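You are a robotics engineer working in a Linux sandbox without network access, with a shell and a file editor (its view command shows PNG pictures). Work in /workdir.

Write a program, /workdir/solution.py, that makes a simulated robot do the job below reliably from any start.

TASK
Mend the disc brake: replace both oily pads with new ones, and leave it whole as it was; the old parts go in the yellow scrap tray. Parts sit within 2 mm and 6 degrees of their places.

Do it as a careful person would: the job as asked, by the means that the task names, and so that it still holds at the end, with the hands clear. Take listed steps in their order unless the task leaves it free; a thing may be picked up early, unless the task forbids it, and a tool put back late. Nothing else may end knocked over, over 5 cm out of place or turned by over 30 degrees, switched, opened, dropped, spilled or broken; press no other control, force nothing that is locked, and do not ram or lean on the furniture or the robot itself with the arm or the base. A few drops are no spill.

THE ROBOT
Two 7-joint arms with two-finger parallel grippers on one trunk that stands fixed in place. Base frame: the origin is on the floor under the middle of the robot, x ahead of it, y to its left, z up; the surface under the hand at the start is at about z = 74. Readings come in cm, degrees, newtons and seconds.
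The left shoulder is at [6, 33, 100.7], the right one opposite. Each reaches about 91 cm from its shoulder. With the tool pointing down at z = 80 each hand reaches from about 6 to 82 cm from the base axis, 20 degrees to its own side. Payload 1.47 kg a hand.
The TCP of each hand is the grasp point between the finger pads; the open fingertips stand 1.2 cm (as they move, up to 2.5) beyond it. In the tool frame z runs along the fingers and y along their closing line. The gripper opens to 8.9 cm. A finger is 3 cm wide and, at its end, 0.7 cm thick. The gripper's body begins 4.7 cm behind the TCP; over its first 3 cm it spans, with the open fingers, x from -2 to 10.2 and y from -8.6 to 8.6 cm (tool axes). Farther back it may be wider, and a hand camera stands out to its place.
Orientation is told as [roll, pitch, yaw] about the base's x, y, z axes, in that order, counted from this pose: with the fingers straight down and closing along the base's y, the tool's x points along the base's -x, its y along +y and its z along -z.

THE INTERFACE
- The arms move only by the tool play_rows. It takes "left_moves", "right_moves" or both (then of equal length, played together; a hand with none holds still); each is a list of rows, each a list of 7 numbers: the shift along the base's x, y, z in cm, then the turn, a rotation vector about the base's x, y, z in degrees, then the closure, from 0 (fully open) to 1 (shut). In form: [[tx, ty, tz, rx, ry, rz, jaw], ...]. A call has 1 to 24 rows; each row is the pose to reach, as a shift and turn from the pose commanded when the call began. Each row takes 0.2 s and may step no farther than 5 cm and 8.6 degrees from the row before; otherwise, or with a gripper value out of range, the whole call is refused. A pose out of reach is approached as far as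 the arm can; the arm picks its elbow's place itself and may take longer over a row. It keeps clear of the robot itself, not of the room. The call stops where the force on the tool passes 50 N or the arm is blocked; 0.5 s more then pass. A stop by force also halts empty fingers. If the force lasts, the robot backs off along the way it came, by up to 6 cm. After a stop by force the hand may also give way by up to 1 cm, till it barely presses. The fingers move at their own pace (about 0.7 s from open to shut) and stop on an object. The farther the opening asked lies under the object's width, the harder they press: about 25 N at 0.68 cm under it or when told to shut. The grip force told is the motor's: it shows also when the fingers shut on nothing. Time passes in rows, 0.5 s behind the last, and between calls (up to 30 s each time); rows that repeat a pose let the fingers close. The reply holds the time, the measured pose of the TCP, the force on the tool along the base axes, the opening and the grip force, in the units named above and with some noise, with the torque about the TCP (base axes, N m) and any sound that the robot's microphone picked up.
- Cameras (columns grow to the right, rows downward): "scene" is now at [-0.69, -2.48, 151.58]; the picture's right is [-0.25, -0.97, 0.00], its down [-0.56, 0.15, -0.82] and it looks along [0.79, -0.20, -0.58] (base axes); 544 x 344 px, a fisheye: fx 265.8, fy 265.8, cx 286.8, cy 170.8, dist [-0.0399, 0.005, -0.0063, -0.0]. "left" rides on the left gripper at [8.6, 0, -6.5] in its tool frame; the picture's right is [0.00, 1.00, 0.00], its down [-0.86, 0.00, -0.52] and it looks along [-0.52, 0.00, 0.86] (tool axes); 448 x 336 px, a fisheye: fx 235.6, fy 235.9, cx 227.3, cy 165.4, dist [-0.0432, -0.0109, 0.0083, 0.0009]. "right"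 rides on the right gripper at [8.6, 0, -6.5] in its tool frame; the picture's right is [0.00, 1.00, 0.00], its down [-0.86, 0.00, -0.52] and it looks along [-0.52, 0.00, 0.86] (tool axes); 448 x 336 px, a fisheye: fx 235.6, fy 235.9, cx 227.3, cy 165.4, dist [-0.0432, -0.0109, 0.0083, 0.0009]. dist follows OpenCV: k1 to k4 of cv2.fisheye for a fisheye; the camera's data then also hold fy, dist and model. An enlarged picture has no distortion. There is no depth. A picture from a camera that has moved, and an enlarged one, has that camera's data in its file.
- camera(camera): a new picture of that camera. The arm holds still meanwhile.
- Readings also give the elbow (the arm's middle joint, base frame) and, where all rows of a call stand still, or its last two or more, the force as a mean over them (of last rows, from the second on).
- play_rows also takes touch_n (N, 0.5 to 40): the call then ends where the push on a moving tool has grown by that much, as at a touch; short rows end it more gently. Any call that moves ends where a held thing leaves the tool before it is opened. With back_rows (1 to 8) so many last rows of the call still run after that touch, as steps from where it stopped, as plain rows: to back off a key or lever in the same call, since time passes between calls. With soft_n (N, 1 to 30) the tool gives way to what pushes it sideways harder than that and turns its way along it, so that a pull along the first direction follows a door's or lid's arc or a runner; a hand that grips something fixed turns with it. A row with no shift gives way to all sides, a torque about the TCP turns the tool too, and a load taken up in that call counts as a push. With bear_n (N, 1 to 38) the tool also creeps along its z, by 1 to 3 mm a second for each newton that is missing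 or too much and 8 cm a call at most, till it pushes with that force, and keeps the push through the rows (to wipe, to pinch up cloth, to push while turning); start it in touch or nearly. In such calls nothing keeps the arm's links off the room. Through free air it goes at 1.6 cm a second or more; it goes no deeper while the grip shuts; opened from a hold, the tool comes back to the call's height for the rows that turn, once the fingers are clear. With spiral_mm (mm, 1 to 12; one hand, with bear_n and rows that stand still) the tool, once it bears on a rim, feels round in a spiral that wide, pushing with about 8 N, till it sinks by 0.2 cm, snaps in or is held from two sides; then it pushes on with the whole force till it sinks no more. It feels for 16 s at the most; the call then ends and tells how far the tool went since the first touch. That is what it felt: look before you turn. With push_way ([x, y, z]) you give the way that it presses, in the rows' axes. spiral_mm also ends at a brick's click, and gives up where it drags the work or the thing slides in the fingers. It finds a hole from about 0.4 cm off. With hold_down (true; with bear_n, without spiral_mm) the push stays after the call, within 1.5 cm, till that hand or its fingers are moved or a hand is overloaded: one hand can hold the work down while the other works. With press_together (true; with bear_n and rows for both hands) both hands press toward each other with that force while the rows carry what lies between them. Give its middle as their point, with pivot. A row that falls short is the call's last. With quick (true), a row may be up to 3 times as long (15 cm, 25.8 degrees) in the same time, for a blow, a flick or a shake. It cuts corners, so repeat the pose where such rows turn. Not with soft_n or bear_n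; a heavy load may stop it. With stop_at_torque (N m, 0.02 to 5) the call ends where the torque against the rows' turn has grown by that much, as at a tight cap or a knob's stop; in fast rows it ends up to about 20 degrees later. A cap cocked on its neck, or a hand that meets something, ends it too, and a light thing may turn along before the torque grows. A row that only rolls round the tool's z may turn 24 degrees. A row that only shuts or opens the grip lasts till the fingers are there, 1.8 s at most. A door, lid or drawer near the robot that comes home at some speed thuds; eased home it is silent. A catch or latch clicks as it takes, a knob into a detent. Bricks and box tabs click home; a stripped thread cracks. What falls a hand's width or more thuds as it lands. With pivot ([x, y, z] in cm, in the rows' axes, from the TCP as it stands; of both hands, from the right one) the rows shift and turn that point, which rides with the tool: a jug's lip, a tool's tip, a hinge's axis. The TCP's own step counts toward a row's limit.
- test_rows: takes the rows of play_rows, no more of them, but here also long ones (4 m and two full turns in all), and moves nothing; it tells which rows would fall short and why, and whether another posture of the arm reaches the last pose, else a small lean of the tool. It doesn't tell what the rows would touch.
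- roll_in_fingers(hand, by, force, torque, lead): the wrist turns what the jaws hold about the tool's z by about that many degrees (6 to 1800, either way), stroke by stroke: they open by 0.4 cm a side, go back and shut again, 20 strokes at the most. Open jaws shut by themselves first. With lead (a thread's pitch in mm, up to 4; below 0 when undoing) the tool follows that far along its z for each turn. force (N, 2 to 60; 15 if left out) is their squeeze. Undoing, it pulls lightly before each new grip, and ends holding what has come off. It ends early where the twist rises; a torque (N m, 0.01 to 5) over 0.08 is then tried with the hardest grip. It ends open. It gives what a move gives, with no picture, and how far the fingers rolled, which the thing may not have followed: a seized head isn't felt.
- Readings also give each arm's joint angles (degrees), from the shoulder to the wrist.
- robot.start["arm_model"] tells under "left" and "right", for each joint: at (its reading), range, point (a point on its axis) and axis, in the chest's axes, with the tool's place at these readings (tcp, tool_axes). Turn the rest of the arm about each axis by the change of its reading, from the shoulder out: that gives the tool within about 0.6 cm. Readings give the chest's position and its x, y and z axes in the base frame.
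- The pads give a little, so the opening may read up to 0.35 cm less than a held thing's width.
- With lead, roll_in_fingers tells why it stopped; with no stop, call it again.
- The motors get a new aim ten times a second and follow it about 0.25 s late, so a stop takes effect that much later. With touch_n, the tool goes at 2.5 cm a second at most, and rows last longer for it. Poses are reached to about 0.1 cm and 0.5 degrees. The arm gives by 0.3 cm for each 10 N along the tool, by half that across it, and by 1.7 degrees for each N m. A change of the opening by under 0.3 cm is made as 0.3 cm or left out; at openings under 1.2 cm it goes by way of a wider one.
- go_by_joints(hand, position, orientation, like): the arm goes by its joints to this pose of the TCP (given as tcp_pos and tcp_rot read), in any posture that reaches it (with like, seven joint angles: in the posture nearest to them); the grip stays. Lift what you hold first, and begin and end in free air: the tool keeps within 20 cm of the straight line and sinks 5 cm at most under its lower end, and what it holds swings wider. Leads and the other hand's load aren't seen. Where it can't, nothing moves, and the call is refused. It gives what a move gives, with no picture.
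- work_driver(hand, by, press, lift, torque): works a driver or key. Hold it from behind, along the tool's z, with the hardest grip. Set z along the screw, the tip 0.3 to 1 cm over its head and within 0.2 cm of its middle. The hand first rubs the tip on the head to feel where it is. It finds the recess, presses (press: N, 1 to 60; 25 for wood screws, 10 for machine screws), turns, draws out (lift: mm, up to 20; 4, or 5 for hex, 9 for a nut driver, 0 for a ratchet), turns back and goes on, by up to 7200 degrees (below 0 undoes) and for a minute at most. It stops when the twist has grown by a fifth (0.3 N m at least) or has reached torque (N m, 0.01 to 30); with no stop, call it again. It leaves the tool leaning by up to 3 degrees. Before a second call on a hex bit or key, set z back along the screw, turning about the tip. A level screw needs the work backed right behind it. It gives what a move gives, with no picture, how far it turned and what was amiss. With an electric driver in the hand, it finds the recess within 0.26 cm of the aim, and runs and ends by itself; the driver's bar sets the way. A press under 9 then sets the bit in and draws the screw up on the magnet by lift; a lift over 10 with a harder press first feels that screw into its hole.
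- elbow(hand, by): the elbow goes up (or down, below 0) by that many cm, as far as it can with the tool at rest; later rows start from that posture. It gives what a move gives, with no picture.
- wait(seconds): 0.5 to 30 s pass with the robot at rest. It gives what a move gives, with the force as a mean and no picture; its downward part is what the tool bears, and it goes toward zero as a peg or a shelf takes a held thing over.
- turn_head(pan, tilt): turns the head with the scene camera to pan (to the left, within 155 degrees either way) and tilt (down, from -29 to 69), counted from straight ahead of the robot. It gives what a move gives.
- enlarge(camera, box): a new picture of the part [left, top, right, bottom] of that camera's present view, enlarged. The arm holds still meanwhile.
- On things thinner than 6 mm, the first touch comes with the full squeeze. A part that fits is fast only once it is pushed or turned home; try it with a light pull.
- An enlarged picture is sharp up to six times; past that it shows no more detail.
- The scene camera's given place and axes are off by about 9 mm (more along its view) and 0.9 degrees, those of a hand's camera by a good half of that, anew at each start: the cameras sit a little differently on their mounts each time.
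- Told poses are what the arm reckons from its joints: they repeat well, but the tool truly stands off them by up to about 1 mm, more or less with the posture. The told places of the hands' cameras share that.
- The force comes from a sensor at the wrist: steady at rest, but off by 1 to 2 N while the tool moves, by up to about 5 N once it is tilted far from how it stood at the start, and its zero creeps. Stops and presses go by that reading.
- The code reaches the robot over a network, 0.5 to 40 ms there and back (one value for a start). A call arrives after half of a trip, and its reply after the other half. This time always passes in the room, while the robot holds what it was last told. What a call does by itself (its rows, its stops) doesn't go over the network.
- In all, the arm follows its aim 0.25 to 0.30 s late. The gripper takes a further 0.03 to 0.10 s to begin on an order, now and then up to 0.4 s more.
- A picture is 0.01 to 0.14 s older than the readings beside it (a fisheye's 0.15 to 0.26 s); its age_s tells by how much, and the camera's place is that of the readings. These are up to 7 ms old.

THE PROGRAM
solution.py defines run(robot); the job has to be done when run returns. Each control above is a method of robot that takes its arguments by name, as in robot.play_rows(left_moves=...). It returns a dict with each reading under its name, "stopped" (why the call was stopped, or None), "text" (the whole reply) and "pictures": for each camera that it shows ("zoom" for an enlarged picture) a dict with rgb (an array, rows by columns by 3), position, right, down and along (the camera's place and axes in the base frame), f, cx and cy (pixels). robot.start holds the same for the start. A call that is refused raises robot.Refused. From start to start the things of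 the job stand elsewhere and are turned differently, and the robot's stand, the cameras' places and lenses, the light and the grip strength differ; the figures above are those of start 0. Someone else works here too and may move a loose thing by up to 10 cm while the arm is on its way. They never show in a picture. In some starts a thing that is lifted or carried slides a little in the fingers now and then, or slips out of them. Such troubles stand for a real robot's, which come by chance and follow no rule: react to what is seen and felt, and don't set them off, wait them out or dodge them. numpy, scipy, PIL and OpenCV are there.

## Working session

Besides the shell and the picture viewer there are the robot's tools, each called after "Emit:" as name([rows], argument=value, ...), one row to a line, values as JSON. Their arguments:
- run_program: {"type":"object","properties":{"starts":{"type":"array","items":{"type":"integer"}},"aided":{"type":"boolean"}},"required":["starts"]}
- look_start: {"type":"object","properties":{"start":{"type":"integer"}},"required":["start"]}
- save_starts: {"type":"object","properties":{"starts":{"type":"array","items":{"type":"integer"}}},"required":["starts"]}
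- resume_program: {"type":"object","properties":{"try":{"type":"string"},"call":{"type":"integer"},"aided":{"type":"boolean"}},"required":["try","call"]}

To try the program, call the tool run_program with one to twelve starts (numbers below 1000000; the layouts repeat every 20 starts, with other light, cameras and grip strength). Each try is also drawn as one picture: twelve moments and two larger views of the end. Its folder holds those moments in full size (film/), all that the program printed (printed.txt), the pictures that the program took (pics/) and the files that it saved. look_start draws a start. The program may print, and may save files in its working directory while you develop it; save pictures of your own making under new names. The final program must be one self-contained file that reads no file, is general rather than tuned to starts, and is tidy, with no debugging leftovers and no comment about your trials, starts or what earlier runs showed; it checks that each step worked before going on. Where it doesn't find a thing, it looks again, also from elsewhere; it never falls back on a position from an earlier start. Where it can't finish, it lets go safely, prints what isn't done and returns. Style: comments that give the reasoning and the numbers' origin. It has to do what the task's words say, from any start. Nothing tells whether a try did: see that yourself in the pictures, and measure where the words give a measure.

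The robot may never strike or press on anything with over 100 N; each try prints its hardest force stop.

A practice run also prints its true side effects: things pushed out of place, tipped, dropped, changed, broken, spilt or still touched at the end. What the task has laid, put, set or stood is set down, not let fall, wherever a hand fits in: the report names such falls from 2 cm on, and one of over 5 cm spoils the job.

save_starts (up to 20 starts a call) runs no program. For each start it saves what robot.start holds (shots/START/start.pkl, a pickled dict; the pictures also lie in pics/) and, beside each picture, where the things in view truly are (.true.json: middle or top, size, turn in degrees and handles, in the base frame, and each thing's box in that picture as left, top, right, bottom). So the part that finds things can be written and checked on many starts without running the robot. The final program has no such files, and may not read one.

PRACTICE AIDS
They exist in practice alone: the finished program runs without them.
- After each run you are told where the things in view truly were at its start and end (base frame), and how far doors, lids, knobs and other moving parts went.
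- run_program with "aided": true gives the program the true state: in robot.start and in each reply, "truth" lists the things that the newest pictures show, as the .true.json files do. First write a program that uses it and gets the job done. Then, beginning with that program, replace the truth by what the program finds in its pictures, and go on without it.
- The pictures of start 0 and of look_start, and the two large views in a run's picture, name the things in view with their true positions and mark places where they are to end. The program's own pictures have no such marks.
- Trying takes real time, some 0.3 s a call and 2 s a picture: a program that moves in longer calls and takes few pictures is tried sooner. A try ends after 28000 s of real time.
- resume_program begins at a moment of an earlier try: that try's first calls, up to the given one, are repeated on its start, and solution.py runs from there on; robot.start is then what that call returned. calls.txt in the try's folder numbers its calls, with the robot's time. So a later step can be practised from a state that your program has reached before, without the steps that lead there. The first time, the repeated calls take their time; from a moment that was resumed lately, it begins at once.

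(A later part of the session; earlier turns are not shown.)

```bash
cd /workdir; cat src/g_spots.py src/h_loose.py src/m_arm.py src/n_grasp.py
```

```text
BOARD = -1.05           # the board's top in the stand's frame


def find_spots(view, centre, reach):
    """Places of pad-sized things: patches that differ in colour from the surface around them."""
    cell = 0.2
    count = len(span(reach, cell))
    points = centre.at + grid(span(reach, cell), span(reach, cell), [0])
    odd = 0
    for name, weight in (("warm", 1.0), ("red", 1.5), ("bright", 0.4)):      # shadows change brightness alone
        plan = view.read(name, points, 0.1 * view.scale(centre.at)).reshape(count, count)
        levels = np.clip(128 + 60 * np.nan_to_num(plan - np.nanmedian(plan)), 0, 255).astype(np.uint8)
        odd = odd + np.nan_to_num(weight * (levels / 60 - cv2.medianBlur(levels, 41) / 60) + 0 * plan) ** 2
    odd = cv2.GaussianBlur(np.clip(np.sqrt(odd) / 0.2 - 0.6, 0, 1), (0, 0), 1.2 / cell)
    peaks = (odd == cv2.dilate(odd, np.ones((15, 15)))) & (odd > 0.15)
    return [points[k] for k in sorted(np.flatnonzero(peaks), key=lambda k: -odd.flat[k])]


def find_standing_pad(view, spot, stand):
    """A pad that stands on its foot on the board within 2 cm of the spot, and how well it fits."""
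    at = np.r_[spot[:2], stand.at[2] + BOARD - PAD_FOOT]
    poses = [Pose(at, stand.axes @ turn(Z, yaw)) for yaw in range(0, 360, 10)]
    found = search_pad([view], poses, grid(span(2, 0.2), span(2, 0.2), [0]), 0.15)
    fits = []
    for _, rough in found[:4]:
        poses = [rough * upright(0, 0, 0, yaw) for yaw in span(6, 3)]
        score, pose = search_pad([view], poses, grid(span(0.55, 0.06), span(0.3, 0.06), [0]) @ rough.axes.T, 0.06)[0]
        fits.append((score, pose))
    note('standing', [round(float(f[0]), 2) for f in found[:4] + fits])  #dev
    return fit_pad([view], max(fits, key=lambda f: f[0])[1], [0.2, 0.2, 0.04, 2, 1, 3])
# (brightness, warmth, redness) of a pad's sheet and of its lining, less those of the board's wood, and their scatter.
PAD_COLOURS = {"new": [((0.2, -0.43, -0.14), (0.6, 0.16, 0.08)), ((-0.37, 0.47, 0.32), (0.3, 0.16, 0.1))],
               "oily": [((-1.35, 0.13, 0.09), (0.45, 0.2, 0.1)), ((-1.6, -0.35, -0.1), (0.45, 0.15, 0.08))]}


def pad_coloured(view, kind, wood):
    """A picture that is 1 where the colour is that of such a pad."""
    colour = view.layer("any", 1.5) - wood
    return np.max([np.exp(-(((colour - mean) / scatter) ** 2).sum(-1) ** 2 / 2) for mean, scatter in PAD_COLOURS[kind]], 0)


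def newly_there(view, before, stand, wood):
    """A picture that is 1 where something has come to lie since an earlier view from the same place.

    Colour alone would miss a new pad that stands on edge, for its steel then mirrors the wood."""
    corners = stand(grid([-9, 9], [-9, 9], [BOARD]))
    warp = cv2.getPerspectiveTransform(*(np.float32(each.pixels(corners)) for each in (before, view)))
    now, old = view.layer("any", 1.5), before.layer("any", 1.5)
    near = np.ones((1 + 2 * int(0.25 * view.scale(stand.at)),) * 2)          # the views agree to 0.25 cm
    low, high = (cv2.warpPerspective(bound(old, near), warp, now.shape[1::-1], borderValue=(limit,) * 3)
                 for bound, limit in ((cv2.erode, -9), (cv2.dilate, 9)))
    change = np.minimum(*(np.linalg.norm(off * [0.4, 1, 1.5], axis=-1) for off in (now - np.clip(now, low, high), now - wood)))
    return np.clip(change / 0.1 - 0.7, 0, 1)


def find_patches(views, masks, stand, radius):
    """Places where the views agree on a patch of about that radius in their masks, the clearest first."""
    ranges = span(18, 0.5), span(40, 0.5), np.arange(-1, 9)
    cells = grid(*ranges)
    seen = []
    for view, mask in zip(views, masks):
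        blur = 0.5 * radius * view.scale(stand.at)
        patches = cv2.GaussianBlur(mask, (0, 0), blur) - cv2.GaussianBlur(mask, (0, 0), 3.3 * blur)
        patches[max(0, int(view.finger_row)):] = np.nan
        seen.append(view.pick(patches, stand(cells)))
    borne = (cells[:, 2] < 2) | (np.hypot(*cells.T[:2]) < 6)                 # only the caliper can hold a thing higher up
    score = (np.nansum(seen, 0) / np.maximum(np.isfinite(seen).sum(0), 2) * borne).reshape([len(r) for r in ranges])
    peaks = sorted(np.flatnonzero((score == maximum_filter(score, (9, 9, 21))) & (score > 0.1)), key=lambda k: -score.flat[k])
    note('patches', [(cells[k].tolist(), round(float(score.flat[k]), 2)) for k in peaks[:8]])  #dev
    return stand(cells[peaks])


def find_loose_pad(views, spot, kind, wood):
    """A pad in any attitude with its middle within 2 cm of the spot, and how well it fits.

    It rests on one of its edges, so the first search keeps either its width or its length level."""
    for view in views:
        near = cv2.GaussianBlur(pad_coloured(view, kind, wood), (0, 0), 0.2 * view.scale(spot))
        view.focus = np.clip(near / 0.15, 0.3, 1)
    finer = []
    for level, keep in ((np.eye(3), 20), (turn(Y, 90), 10)):
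        poses = [Pose(spot, turn(Z, yaw) @ turn(X, tip) @ level) * Pose(-PAD_MIDDLE) for yaw, tip in grid(*[np.arange(0, 360, 15)] * 2)]
        for _, rough in search_pad(views, poses, grid(span(1.8, 0.3), span(1.8, 0.3), span(1, 1)), 0.25, every=3)[:keep]:
            poses = [rough.nudged(np.r_[0, 0, 0, spin]) for spin in grid(*[span(7, 7)] * 3)]
            finer.append(search_pad(views, poses, grid(span(0.3, 0.1), span(0.3, 0.1), span(0.6, 0.3)), 0.1, every=2)[0])
    spread = [0.3, 0.3, 0.3, 6, 6, 6]
    fits = [fit_pad(views, fit_pad(views, pose, spread)[0], spread) for _, pose in sorted(finer, key=lambda f: -f[0])[:7]]
    note('loose fits', [round(float(f[1]), 2) for f in fits])  #dev
    return max(fits, key=lambda f: f[1])


def find_loose_pin(views, spot):
    """The pin lying or leaning with its head within 1 cm of the spot, and how well it fits."""
    cells = spot + grid(*[span(1.2, 0.06)] * 3)
    gold = sum(np.nan_to_num(view.pick(cv2.GaussianBlur(gold_coloured(view), (0, 0), 0.35 * view.scale(spot)), cells)) for view in views)
    poses = [Pose(cells[gold.argmax()], turn(Z, yaw) @ turn(X, tilt)) for yaw, tilt in grid(np.arange(0, 360, 2), np.arange(-28, 45, 4))]
    shifts = grid(*[span(0.06, 0.06)] * 3)
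    scores = [np.mean([view.edge_score(*pin_edges(pose, view.camera.at), shifts, 0.06) for view in views], 0).max() for pose in poses]
    return poses[np.argmax(scores)], max(scores) * (gold.max() > 0.3 * len(views))
class Trouble(Exception):
    """A step could not be done."""


class Dropped(Trouble):
    """What a hand held has left it."""


FULL_OPENING = 8.9
DOWN = np.diag([-1.0, 1.0, -1.0])            # the tool's axes at roll, pitch and yaw 0


def pointing(yaw, pitch=0):
    """Tool axes: fingers down and then tipped by pitch, which lifts the camera; at yaw 90 the camera is on the -Y side."""
    return turn(Z, yaw) @ turn(Y, pitch) @ DOWN


def placed(axes, point, at):
    """The tool pose with these axes that brings a point of the tool to at."""
    return Pose(at - axes @ point, axes)


class Arm:
    def __init__(self, robot, name):
        self.robot, self.name, self.reading = robot, name, robot.start
        self.side = 1 if name == "left" else -1
        self.lens = robot.start["pictures"][name]
        self.eye = self.pose.inverse() * View(self.lens).told
        self.mount = np.zeros(6)         # the camera's offset from its told place, once calibrated
        self.stand = None                # the brake's stand as this arm's camera saw it last
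        self.closure = 0.0
        self.load = 0.0                  # the width of what it holds

    @property
    def pose(self):
        angles = self.reading[self.name + "_tcp_rot"]
        return Pose(self.reading[self.name + "_tcp_pos"], Rotation.from_euler("xyz", angles, degrees=True).as_matrix() @ DOWN)

    @property
    def width(self):
        return self.reading[self.name + "_width"]

    @property
    def force(self):
        return np.array(self.reading[self.name + "_force"])

    @property
    def torque(self):
        """In N cm."""
        return 100 * np.array(self.reading[self.name + "_ft_torque"])

    def call(self, control, **arguments):
        reply = getattr(self.robot, control)(**arguments)
        self.reading = {**self.reading, **reply}
        if self.load and self.width < 0.6 * self.load:
            self.load = 0.0
            raise Dropped(f"the {self.name} hand lost what it held")
        return reply

    def shift(self, by, spin=(0, 0, 0), step=3.5, **options):
        """One straight move; a last row repeats its end so that the arm is at rest afterwards."""
        change = np.r_[by, spin]
        count = min(23, 1 + int(max(np.linalg.norm(by) / step, np.linalg.norm(spin) / 8)))
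        rows = [[*(change * min(1, (k + 1) / count)).tolist(), self.closure] for k in range(count + 1)]
        stopped = self.call("play_rows", **{self.name + "_moves": rows}, **options)["stopped"]
        if stopped and not options and "left the tool" not in stopped:
            raise Trouble(f"the {self.name} hand ran into something ({stopped})")

    def towards(self, goal, step=3.5, **options):
        """Straight to the goal, or as near as the arm reaches."""
        self.shift(goal.at - self.pose.at, rotvec(goal.axes @ self.pose.axes.T), step, **options)

    def move(self, goal, step=3.5, within=0.3):
        """A straight move through free air, repeated until it is that near."""
        for _ in range(3):
            self.towards(goal, step)
            miss = np.linalg.norm(goal.at - self.pose.at)
            if miss < within:
                break
        if miss > 0.5:
            raise Trouble(f"the {self.name} hand can't reach {goal.at.round(1)}")

    def rise(self, height):
        """Straight up to at least that height of the TCP, or as far as the arm reaches."""
        if self.pose.at[2] < height - 0.3:
            self.shift((height - self.pose.at[2]) * Z, step=2.5)

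    def creep(self, way, goal, limit, step=0.2):
        """Feels its way to the goal in short steps; gives the distance still to go when the push reached limit.

        The force is read at rest, where it is good to 0.3 N, and a step of 0.2 cm adds at most 7 N.
        The joints stick and slip by 0.05 cm, so a step makes good only half of a sideways miss.
        To what rubs from the side it gives way, by the arm's own give of 0.015 cm per newton."""
        across = np.eye(3) - np.outer(way, way)
        zero = self.force
        for _ in range(4 + int((goal - self.pose.at) @ way / step)):
            push, left = self.force - zero, (goal - self.pose.at) @ way
            note('      creep %.2f' % left, across @ (self.pose.at - goal), push)  #dev
            if left < 0.05 or -push @ way > limit:
                break
            if np.linalg.norm(across @ push) > 1:
                goal = self.pose.at + left * way + 0.03 * across @ push
            self.shift(min(step, left + 0.05) * way + 0.5 * across @ (goal - self.pose.at))
        return (goal - self.pose.at) @ way

    def lower(self, goal):
        """Straight down to 0.6 cm under the goal, or until it barely touches; gives how far above the goal it stopped."""
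        self.towards(goal.shifted(0.8 * Z), step=1, touch_n=6)
        if self.pose.at[2] < goal.at[2] + 1 and self.creep(-Z, goal.at - 0.6 * Z, limit=2) > 0.05:
            self.shift(0.1 * Z)
        return self.pose.at[2] - goal.at[2]

    def jaws(self, opening):
        self.load, self.closure = 0.0, float(1 - opening / FULL_OPENING)
        self.shift(np.zeros(3))

    def grip(self, narrowest, widest):
        """Shuts the fingers; true if they stopped on something of the right width."""
        self.jaws(0)
        note('grip', self.name, self.width, self.force)  #dev
        self.load = self.width if narrowest < self.width < widest else 0.0
        return bool(self.load)

    def posture(self, goal):
        """Joint angles for that pose with the elbow up, far from every joint's limit; and by how much they miss it."""
        model = self.robot.start["arm_model"][self.name]
        goal = Pose(self.robot.start["chest position"], np.transpose(self.robot.start["chest axes"])).inverse() * goal
        ahead, aside, _ = goal.at - model["point"][0]
        yaw = np.degrees(np.arctan2(-goal.axes[0, 1], goal.axes[1, 1]))
        roll = np.clip((self.side * yaw + 30) % 360 - 180, -160, 160)         # the last joint reads -60 at yaw 90
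        natural = np.array([20 - self.side * np.degrees(np.arctan2(aside, ahead)), 20, -25, 100, 0, 70, roll])

        def misses(joints):
            tool = Pose()
            for axis, point, angle in zip(model["axis"], model["point"], joints - model["at"]):
                tool = tool * Pose(point, turn(axis, angle)) * Pose(np.negative(point))
            tool = tool * Pose(model["tcp"], np.transpose(model["tool_axes"]))
            return np.r_[tool.at - goal.at, 0.3 * rotvec(tool.axes @ goal.axes.T), 0.001 * (joints - natural) * [1, 0, 2, 0, 1, 0, 0.3]]

        low, high = np.transpose(model["range"])
        found = least_squares(misses, natural, bounds=(low + 12, high - 12), max_nfev=60)
        return found.x, np.linalg.norm(found.fun[:6])

    def reaches(self, goal):
        return self.posture(goal)[1] < 0.1

    def travel(self, goal):
        """A long move in free air by the joints, which also undoes the drift of posture that rows bring."""
        angles = Rotation.from_matrix(goal.axes @ DOWN).as_euler("xyz", degrees=True)
        try:
            self.call("go_by_joints", hand=self.name, position=goal.at.tolist(), orientation=angles.tolist(), like=self.posture(goal)[0].tolist())
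        except self.robot.Refused as why:
            raise Trouble(f"the {self.name} hand can't go to {goal.at.round(1)} ({why})") from None
        self.move(goal)

    def with_eye_at(self, at, axes):
        return placed(axes, self.eye.at, at)

    def look(self, point, radius):
        """An enlarged picture of everything within radius of the point."""
        x, y, depth = (self.pose * self.eye).local(point)
        size = np.array(self.lens["rgb"].shape[1::-1])
        # in a fisheye picture the distance from the centre goes with the angle off the axis
        middle = [self.lens["cx"], self.lens["cy"]] + self.lens["f"] * unit(np.array([x, y])) * np.arctan2(np.hypot(x, y), depth)
        half = np.clip(self.lens["f"] * np.arctan(radius / np.linalg.norm([x, y, depth])), size[0] / 12, size[1] / 2 - 1)
        middle = np.clip(middle, half, size - half)
        box = [int(edge) for edge in (*(middle - half), *(middle + half))]
        view = View(self.call("enlarge", camera=self.name, box=box)["pictures"]["zoom"], self.mount)
        view.finger_row = view.pixels(self.pose([2.2, 0, 2.6]))[1]          # no finger shows above this row
        return view
PAD_OPENING = 5.2                            # 0.5 cm of air on either side of a pad's head
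# Ways to take a loose thing: the jaws' opening, the width between the two edges that they meet
# (as a vector in the thing's frame), and the ends of the line midway between those edges.
HOLDS = {"head": (PAD_OPENING, 4.06 * X, 0.75 * Z, 1.95 * Z),
         "body": (PAD_OPENING, 3.17 * X, -2.8 * Z, -0.7 * Z),
         "ends": (5.9, 4.8 * Z, PAD_MIDDLE - 1.5 * X, PAD_MIDDLE + 1.5 * X),
         "pin": (2.2, 0.95 * X, -0.5 * Y, 0.5 * Y)}


def fingertips(opening):
    """How far the fingertips stand beyond the TCP: they swing on links, from 1.2 cm when open to 2.5 when almost shut."""
    return 2.5 - 1.3 * ((opening - 1.6) / (FULL_OPENING - 1.6)) ** 2


def hand_points(opening):
    """The underside of the hand: two fingers that thicken towards their knuckles, and the body with 0.5 cm to spare."""
    x, side, up, outer = grid(span(1.5, 0.5), [-1, 1], np.arange(0, 6.6, 0.5), [0, 0.5, 1]).T
    thickness = np.interp(up, [0, 3.5, 6.5], [0.7, 1.6, 5.5])
    fingers = np.column_stack([x, side * (opening / 2 + outer * thickness), fingertips(opening) - up])
    return np.r_[fingers, grid(np.arange(-2, 10.3, 0.6), span(3.5, 0.5), [-4.2])]


def clearance(points, boxes, margin):
    """How far the points could sink before one meets a box, each given by the pose of its top and its half sides."""
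    return min(np.min(z[(abs(x) < half_x + margin) & (abs(y) < half_y + margin)], initial=99)
               for top, half_x, half_y in boxes for x, y, z in [top.local(points).T])


def swing(held):
    """By how many degrees a held pad's foot has swung from straight ahead of the fingers towards the camera."""
    return np.degrees(np.arctan2(-held.axes[0, 2], -held.axes[2, 2]))


def held_by_head(held):
    return abs(held.axes[1, 0]) > 0.95 and abs(held(PAD_HEAD)[0]) < 1.7 and 0 < held(PAD_HEAD)[2] < 2.8


def plan_grasps(thing, holds, boxes):
    """Ways to come straight down on a thing in any attitude and take it by two opposite edges.

    Gives (bite, hold, tool pose), where bite is the share of those edges that lies 0.25 cm deep between the fingers."""
    for hold in holds:
        opening, width, *ends = HOLDS[hold]
        hand, tip, line = hand_points(opening), fingertips(opening), np.linspace(*ends, 12)
        edges = thing(np.r_[line - width / 2, line + width / 2])
        for side, pitch, offset in grid([-1, 1], [-15, 0, 15, 30, 45], span(1, 0.5)):
            across = side * thing.axes @ unit(width)
            if abs(across[2]) > 0.6:
                continue
            ahead = unit(across[2] * across - Z)
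            axes = np.column_stack([np.cross(across, ahead), across, ahead]) @ turn(Y, pitch)
            tool = placed(axes, [offset, 0, tip - 0.7], edges.mean(0))
            tool = tool.shifted(max(0, -clearance(tool(hand), boxes, 0.3)) * Z)
            x, _, z = tool.local(edges).T
            bite = (np.clip((tip + PAD_FACE - z) / 0.3, 0, 1) * (abs(x) < 1.4)).reshape(2, -1).mean(1).min()
            yield bite - 0.002 * abs(pitch) - 0.05 * abs(offset), hold, tool
```

```bash
cd /workdir; sed -n 1,370p src/p_job.py
```

```text
TABLE = 74.0            # given by the task; the stand's true height is measured from there on
# Everything below is told in the stand's frame: origin in the middle of the plate's top,
# Z up, Y the way the pin is pushed in. Sides -1 and +1 name the two pads by their Y.
SEAT_Y, SEAT_Z = 0.455, 6.395                # a seated pad's hole
SLOT_Y = 0.43, 0.36, 0.5                     # where to try the pad's way down, the likeliest first
LUG_FACE = 1.6                               # the outer faces of the two lugs that carry the pin
CLEAR = 15.5                                 # a TCP this high carries a pad 2 cm over the seated ones
FRONT = 8.5                                  # this far towards the robot the board is bare
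TRAY_RIM, TRAY_FLOOR = 0.95, -1.6            # the floor is told from the rim
STRAIGHTENS = -108, 55                       # the swings that a pitch of -15 to 60 brings within 50 degrees of plumb
# Camera places for the left hand, with its yaw and pitch: from above and all round, near and far.
CALIBRATION_VIEWS = (((0, -5.5, 31), 90, 5), ((-9, -3, 23), 15, 0), ((9, -3, 23), 165, 0),
                     ((5.5, -3, 23), 90, 22), ((-5.5, -3, 23), 90, 22), ((0, -16, 20), 90, -15))
# Camera places round a thing that is sought, with the hand's pitch; the second near set is for a second look.
WIDE_VIEWS = ((-6, -5, 27), 8), ((6, -5, 27), 8), ((0, 6, 27), 35)
NEAR_VIEWS = ((((-6, -3, 22), 10), ((6, -3, 22), 10), ((0, 6, 23.5), 35)),
              (((-8, 3, 22), 20), ((8, 3, 22), 20), ((0, -7, 20), 0)))
# The brake as boxes (middle of the top, half sides): plate, caliper (two), its ears, its lugs and its bleed nipple.
BRAKE_BOXES = (((0, 0, 0), 6, 6), ((0, 0, 5.55), 1.5, 2.2), ((0, 0, 5.55), 2.7, 1.7), ((0, 0, 5), 4.4, 1),
               ((0, 0, 7), 0.7, LUG_FACE), ((2.9, 2.2, 5.2), 1.1, 1.1))


def seat(side, x=0.0, y=SEAT_Y, lift=0.0):
    """A pad in its seat, with the fins outward and the lining towards the disc."""
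    return upright(x, side * y, SEAT_Z + lift, 90 - side * 90)


def pad_grasp(camera_side, offset):
    """The tool in the pad's frame: from above, across the head, shifted by offset along the pad's Y."""
    return Pose([0, offset, PAD_TOP + 0.1], pointing(-90 * camera_side))


class Job:
    def __init__(self, robot):
        self.robot = robot
        self.pad_arm, self.pin_arm = self.arms = Arm(robot, "left"), Arm(robot, "right")
        self.far = 1                 # which way the stand's X leads away from the robot
        self.tray = None
        self.occupied = {-1, 1}      # the seats that hold a pad
        self.standing = []           # where new pads were seen to stand
        self.blocks = []             # the emptied blocks that new pads stood in
        self.before = {}             # pictures of either half of the board from before the pad in hand was taken
        self.pin = None              # the pin's pose in the frame of the hand that holds it
        self.held = None             # the same for a pad

    # ------------------------------------------------------------------ finding the way about

    def park(self, arm, stand):
        """Well to its own side of the stand, out of the cameras' sight and of the other arm's way."""
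        arm.travel(Pose([stand.at[0] - 10, stand.at[1] + 38 * arm.side, TABLE + 30], pointing(45 * arm.side)))

    def scan_table(self):
        """Rough places of the stand and the tray, from the head's camera."""
        for pan, tilt in ((0, 55), (25, 50), (-25, 50), (0, 40)):
            self.robot.turn_head(pan=pan, tilt=tilt)
            rows, columns, _ = self.robot.start["pictures"]["scene"]["rgb"].shape
            box = [(columns - rows) // 2 + 2, 2, (columns + rows) // 2 - 2, rows - 2]
            view = View(self.robot.enlarge(camera="scene", box=box)["pictures"]["zoom"])
            place, clearness = likeliest_stand(view, TABLE + 2)
            if clearness > 0.45:
                stand = PLATE.search(view, Pose(place), 2.4, 45)[1]
                return stand, TRAY.search(view, Pose(likeliest_tray(view, stand) + Z), 2.4, 90)[1]
        raise Trouble("the brake is nowhere to be seen")

    def calibrate(self, arm, rough):
        """Learns where that hand's camera truly sits, and with it where the stand is."""
        views = []
        for eye, yaw, pitch in CALIBRATION_VIEWS:
            try:
                arm.travel(arm.with_eye_at(rough.at + np.multiply(eye, [1, arm.side, 1]), pointing(yaw * arm.side, pitch)))
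            except Trouble:
                note('view skipped', eye)  #dev
                continue             # at the rim of the arm's reach; the other views will do
            if not views:            # the head's camera may be off by 5 cm
                rough = PLATE.search(arm.look(rough.at, 22), rough, 11, 12)[1]
            views.append(arm.look(rough.at, 11))
        arm.stand, arm.mount, agreement = calibrate(views, rough)
        note('calibrated', arm.name, arm.stand.at, arm.mount, agreement)  #dev
        check_stand(arm)  #dev
        if len(views) < 4 or agreement < 0.4:
            raise Trouble("the stand could not be measured")

    def survey(self):
        for arm in self.arms:
            self.park(arm, Pose([50, 0, TABLE]))
        rough, tray = self.scan_table()
        tray = rough.inverse() * tray
        for arm in self.arms[::-1]:
            self.park(self.arms[arm.side > 0], rough)
            self.calibrate(arm, rough)
            rough = arm.stand
        self.tray = rough * tray
        # The plate is square: the pin's gold head tells which way the brake faces.
        arm = self.arms[0]
        arm.travel(arm.with_eye_at(rough.at + [0, -2, 24], pointing(90)))
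        view = arm.look(rough([0, 0, PIN_HEIGHT]), 6)
        gold = [find_head(view, rough * upright(0, 0, 0, yaw)) for yaw in (0, 90, 180, 270)]
        quarter = np.argmax([clearness * (abs(y - PIN_HOME) < 0.6) for y, clearness in gold])
        note('gold', np.round(gold, 2).tolist())  #dev
        if gold[quarter][1] < 0.5:
            raise Trouble("the pad pin is not where it belongs")
        for arm in self.arms:
            arm.stand = arm.stand * upright(0, 0, 0, 90 * quarter)
        if arm.stand.axes[1, 1] < 0:
            self.pin_arm, self.pad_arm = self.arms
            self.far = -1

    def sight(self, arm, slab, near):
        """Measures the stand or the tray from where the hand is; if it has been moved, seeks it from higher up."""
        found = slab.fit(arm.look(near.at, 10.5), near)
        if found:
            return found
        home = arm.pose
        for aside in (0, -8, 8):
            arm.rise(near.at[2] + 25)
            arm.move(Pose(np.r_[(near.at + aside * X - home.axes @ arm.eye.at)[:2], near.at[2] + 25], home.axes))
            found = slab.fit(arm.look(near.at, 25), near, reach=12, twist=42)
            if found:
                arm.move(arm.pose.shifted((found.at - near.at)))
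                return slab.fit(arm.look(found.at, 10.5), found) or found
        raise Trouble(f"the {slab.name} is nowhere to be seen")

    def fly(self, arm, goal):
        """To straight above the goal, turned like it. A move by the joints may sag, so it keeps higher where it reaches."""
        above = Pose(np.r_[goal.at[:2], arm.stand.at[2] + CLEAR], goal.axes)
        if arm.load and np.linalg.norm(rotvec(goal.axes @ arm.pose.axes.T)) < 50:
            arm.rise(above.at[2])
            arm.move(above)
        else:
            arm.rise(above.at[2] + 4)
            arm.travel(next(filter(arm.reaches, (above.shifted(more * Z) for more in (4, 2, 0, -2))), above))

    def over(self, arm, point, axes):
        """Brings the camera over the point, near enough to plumb that a slab's four edges all show clean."""
        goal = Pose(np.r_[(point + 4 * axes[:, 0] - axes @ arm.eye.at)[:2], arm.stand.at[2] + CLEAR], axes)
        self.fly(arm, goal)
        if arm.pose.at[2] > goal.at[2] + 1:
            arm.move(goal)

    def sight_stand(self, arm, axes=None):
        if axes is not None:
            self.over(arm, arm.stand.at, axes)
        arm.stand = self.sight(arm, PLATE, arm.stand)
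        check_stand(arm)  #dev

    def look_round(self, arm, point, places, radius):
        """Pictures of the point from several sides; the places are mirrored for the hand that works on the pin."""
        way = 1 if arm is self.pad_arm else -1
        base = arm.stand.local(point)
        base[2] = max(base[2] - 2, 0)
        views = []
        for eye, pitch in places:
            arm.towards(arm.with_eye_at(arm.stand(base + np.multiply(eye, [1, way, 1])), arm.stand.axes @ pointing(90 * way, pitch)))
            views.append(arm.look(point, radius))
        return views

    # ------------------------------------------------------------------ the pin

    def pin_axes(self, roll):
        """Leaning back by 25 degrees keeps the fingers off the pads; roll turns the jaws about the pin."""
        return turn(Y, roll * self.far) @ pointing(-90, 25)

    def sight_head(self, arm):
        """How far the pin's head stands out from home, or None if it is not on the axis of its holes."""
        self.sight_stand(arm)
        y, clearness = find_head(arm.look(arm.stand([0, -3, PIN_HEIGHT]), 4), arm.stand)
        note('head out %.2f %.2f' % (PIN_HOME - y, clearness))  #dev
        return PIN_HOME - y if clearness > 0.5 else None

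    def share_stand(self):
        """The pad's hand looks at the stand; if that has been moved, the other hand learns where to."""
        self.sight_stand(self.pad_arm)
        if np.linalg.norm(self.pin_arm.stand.at - self.pad_arm.stand.at) > 0.8:
            self.pin_arm.stand = self.pad_arm.stand

    def hold_stand(self):
        """The stand is loose and slides at 5 N, far less than the pin takes: shut fingers press its plate down.

        They take the corner on the robot's side and lean towards the robot, out of the other hand's way."""
        arm = self.pad_arm
        axes = turn(Y, -30 * self.far) @ pointing(90 - 45 * self.far)
        corner = np.array([1.35, 0, 2.4])                # of the fingertips, the lowest one at this lean
        arm.jaws(0)
        arm.travel(arm.stand * placed(axes, corner, [-5 * self.far, 4.5, 12]))
        arm.move(arm.stand * placed(axes, corner, [-4.6 * self.far, 3.5, 0.5]), step=2.5)
        zero = arm.force
        slant = unit(np.array([-0.1, 0.25, -1]))         # against the pull to come, but too little to slide the stand itself
        arm.shift(np.zeros(3), bear_n=30, hold_down=True, push_way=(arm.stand.axes @ slant).tolist())
        note('hold', arm.force - zero, arm.stand.local(arm.pose(corner)))  #dev
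        if (arm.force - zero)[2] < 12:
            raise Trouble("the stand could not be held down")

    def pull_pin(self, out):
        """One pull at the head, which stands that far out; true if it has drawn the pin right out.

        Near the caliper there is room only for level jaws, which meet the corners of the hexagon.
        So they just start the pin; 1 cm out they can roll by 30 degrees and take it by its flats."""
        arm, started = self.pin_arm, out > 0.9
        head = [0, PIN_HOME - out, PIN_HEIGHT]
        grasp = arm.stand * (placed(self.pin_axes(30), [0.7, 0, 1.65], head) if started else placed(self.pin_axes(0), [1, 0, 1.93], head))
        arm.move(grasp.nudged([0, 0, -1.5, 0, 0, 0]), within=0.1)
        arm.move(grasp, step=0.8, within=0.06 if started else 0.1)
        with contextlib.suppress(Dropped):
            if arm.grip(0.8, 1.3):
                self.pin = arm.pose.inverse() * arm.stand * Pose(head)
                arm.shift((out - (4.7 if started else 1.5)) * arm.stand.axes[:, 1], step=0.5)       # 0.4 of it is the arm's give
                note('pulled', arm.force, arm.width)  #dev
                if started:
                    return True
        arm.jaws(2.4)
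        arm.move(arm.pose.nudged([0, 0, -1.5, 0, 0, 0]))
        return False

    def pin_at(self, x, y, z=PIN_HEIGHT):
        """The tool's pose with the held pin along the stand's Y and its head there."""
        return self.pin_arm.stand * Pose([x, y, z]) * self.pin.inverse()

    def draw_pin(self):
        arm, helper = self.pin_arm, self.pad_arm
        self.share_stand()
        self.hold_stand()
        arm.jaws(2.4)
        arm.travel(arm.stand * Pose([0, -5.2, 16.4], self.pin_axes(0)))
        arm.move(arm.stand * Pose([0, -5.2, 11.4], self.pin_axes(0)))
        for _ in range(6):
            out = self.sight_head(arm)
            if out is None and self.pin is None:
                raise Trouble("the pin's head is not on the axis of its holes")
            if out is None or self.pull_pin(out):
                break
        else:
            raise Trouble("the pin would not come out")
        helper.move(helper.pose.shifted(2 * Z))
        helper.move(helper.pose.shifted(helper.stand.axes @ [-self.far, 3, 12]))
        # The hand keeps the pin and waits beyond the tray, going round it: gold on yellow would be hard to find again.
        with contextlib.suppress(Dropped):
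            arm.move(self.pin_at(0, -9))
            arm.move(self.pin_at(-FRONT * self.far, -10))
            arm.move(arm.stand * Pose([-FRONT * self.far, -32, 8], self.pin_axes(0)))
        if not arm.load:             # the pin is sought when it is needed again
            arm.rise(arm.stand.at[2] + CLEAR)
            self.park(arm, arm.stand)

    def take_loose_pin(self):
        """Picks up the pin where it has fallen; false if it is not seen."""
        arm = self.pin_arm
        self.park(self.pad_arm, arm.stand)

        def merit(bite, _, held):
            # The tip has to point out in front of the fingers, with the head near their front edge.
            return bite + 0.2 * held.at[0] if held.axes[0, 1] > 0.8 and held.at[0] > -0.7 else -9

        for centre in [[-3 * self.far, -12, 0]] * 2 + [[-7 * self.far, -26, 0]] * 2 + [[0, 4, 0]]:
            arm.jaws(HOLDS["pin"][0])
            self.over(arm, arm.stand(centre), arm.stand.axes @ pointing(-90))
            views = self.look_round(arm, arm.stand(centre), WIDE_VIEWS, 16)
            spots = find_patches(views, map(gold_coloured, views), arm.stand, 0.6)
            # The tray, the bleed nipple and the pins on the leaflet are as yellow as the head.
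            spots = [spot for spot, (x, _, z) in zip(spots, arm.stand.local(spots)) if x * self.far < 11.5 and z < 2 and not self.in_tray([spot], 1)]
            for spot in spots[:2]:
                pin, agreement = find_loose_pin(self.look_round(arm, spot, NEAR_VIEWS[0] + NEAR_VIEWS[1], 5.5), spot)
                note('>> loose pin', arm.stand.local(pin.at), 'tip', pin.axes[:, 1] @ arm.stand.axes, '%.2f' % agreement); check_loose_pin(arm, pin)  #dev
                held = self.take(arm, pin, *self.choose_grasp(arm, pin, ["pin"], merit)) if agreement > 0.3 else None
                if held:
                    # In the holes the hand is to be rolled as when it drew the pin, so that the other camera sees past it.
                    self.pin = Pose(held.at * [1, 0, 1], held.axes @ turn(Y, -30 * self.far))
                    self.fly(arm, self.pin_at(-FRONT * self.far, -10))
                    arm.move(self.pin_at(-FRONT * self.far, -10))
                    return True
        return False

    def aim_pin(self):
        """Lines the held pin up with its holes, the tip 0.8 cm before the lug, by both hands' cameras.

        Each camera measures the pin against the plate in its own view, so its errors of place drop out."""
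        arm, helper = self.pin_arm, self.pad_arm
        aim = Pose([0, -LUG_FACE - 0.8 - PIN_TIP, PIN_HEIGHT])
        for _ in range(5):
            views = []
            for each in (arm, helper):
                self.sight_stand(each)
                views.append(each.look(each.stand(aim([0, 2.5, 0])), 3))
                views[-1].camera = each.stand.inverse() * views[-1].camera
            tool = arm.stand.inverse() * arm.pose
            pin, agreement = find_pin(views, tool * self.pin, tool.axes[:, 1])
            miss, slant = pin([0, PIN_TIP, 0]) - aim([0, PIN_TIP, 0]), np.degrees(np.cross(pin.axes[:, 1], Y))
            note('pin miss', miss, 'slant', slant, '%.2f' % agreement); check_pin(arm, pin)  #dev
            if agreement < 0.35:
                continue
            self.pin = tool.inverse() * Pose(pin.at, turn(-slant))
            if np.linalg.norm(miss[::2]) < 0.15 and np.linalg.norm(slant) < 1.5:
                return
            arm.move(arm.stand * aim * self.pin.inverse(), within=0.04)
        raise Trouble("the pin could not be lined up with its holes")

    def start_pin(self):
        """Slides the pin through the near lug and both pads, up to where it begins to bind."""
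        arm, helper = self.pin_arm, self.pad_arm
        helper.jaws(0)
        helper.travel(helper.stand * helper.with_eye_at([-11.7 * self.far, -5.5, 25], pointing(90 - 30 * self.far)))
        arm.move(self.pin_at(-FRONT * self.far, -10))
        arm.move(self.pin_at(0, -9))
        arm.move(self.pin_at(0, -LUG_FACE - 0.9 - PIN_TIP), within=0.05)
        for off in ((0, 0), (0, 0), (0, 0.1), (0, -0.1), (0.1, 0), (-0.1, 0)):
            self.aim_pin()
            before = arm.pose
            # It runs free up to the first pad's hole and takes up to 5 N from there on.
            # That much can slide the stand, so the depth is told from a fresh look at it.
            for tip, limit in ((-0.5, 3), (0.55, 5.5)):
                if arm.creep(arm.stand.axes[:, 1], self.pin_at(off[0], tip - PIN_TIP, PIN_HEIGHT + off[1]).at, limit) > 0.3:
                    break
            self.sight_stand(arm)
            reached = arm.stand.local((arm.pose * self.pin)([0, PIN_TIP, 0]))[1]
            note('tip reached %.2f' % reached, arm.force)  #dev
            if reached > -0.15:
                break
            arm.move(before, step=0.5)
        else:
            raise Trouble("the pin would not go through its holes")
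        arm.jaws(2.2)
        arm.move(arm.pose.nudged([0, 0, -3, 0, 0, 0]))
        helper.move(helper.pose.shifted(helper.stand.axes @ [-2, 25, 5]))

    def return_pin(self):
        arm = self.pin_arm
        self.share_stand()
        for _ in range(5):
            with contextlib.suppress(Dropped):
                if arm.load or self.take_loose_pin():        # if it is not found, it may have stayed in its holes
                    self.start_pin()
                return
        raise Trouble("the pin keeps slipping from the hand")

    def press_pin(self):
        """Squeezes the pin home between the fingers, one on its head and one on the caliper's far wall.

        So the force stays within the hand, and the loose stand is not pushed about."""
        arm = self.pin_arm
        axes = pointing(90 - 90 * self.far)
        arm.rise(arm.stand.at[2] + CLEAR)
        arm.jaws(8.2)
        arm.travel(arm.stand * Pose([0, -0.8, CLEAR], axes))
        for attempt in range(4):
            out = self.sight_head(arm)
            if out is None or out > 2.5:
                raise Trouble("the pin is not in its holes")
            if out < 0.15 and attempt:
                return
            span_now = 4.95 + out                        # from the head's end to the far wall at Y = 2.2
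            arm.move(arm.stand * Pose([0, 2.2 - span_now / 2, 10.5], axes), within=0.1)
            arm.move(arm.stand * Pose([0, 2.2 - span_now / 2, 6.55], axes), step=1.5, within=0.1)
            arm.jaws(span_now + 0.3)
            arm.closure = 1.0
            arm.shift(0.35 * out * arm.stand.axes[:, 1], step=0.25)
            arm.shift(np.zeros(3))
            note('squeezed', arm.width, arm.force)  #dev
            arm.jaws(min(arm.width + 1.8, FULL_OPENING))
            arm.rise(arm.stand.at[2] + CLEAR)
            arm.jaws(8.2)
        raise Trouble("the pin would not go home")

    # ------------------------------------------------------------------ seeing and taking pads

    def sight_held_pad(self):
        """Measures how the pad sits in the hand, where it swings easily and may slide; false if it can't be made out."""
        arm, guess = self.pad_arm, self.held
        for reach, radius in ((15, 3.6), (120, 6)):
            view = arm.look(arm.pose(guess([0, 0, -0.6])), radius)
            poses = [arm.pose * Pose(guess(PAD_HEAD), turn(Y, by)) * Pose(-guess(PAD_HEAD)) * guess for by in span(reach, 3)]
            shifts = grid(span(0.6, 0.1), span(0.2, 0.05), span(0.8, 0.1) + 0.3) @ arm.pose.axes.T
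```

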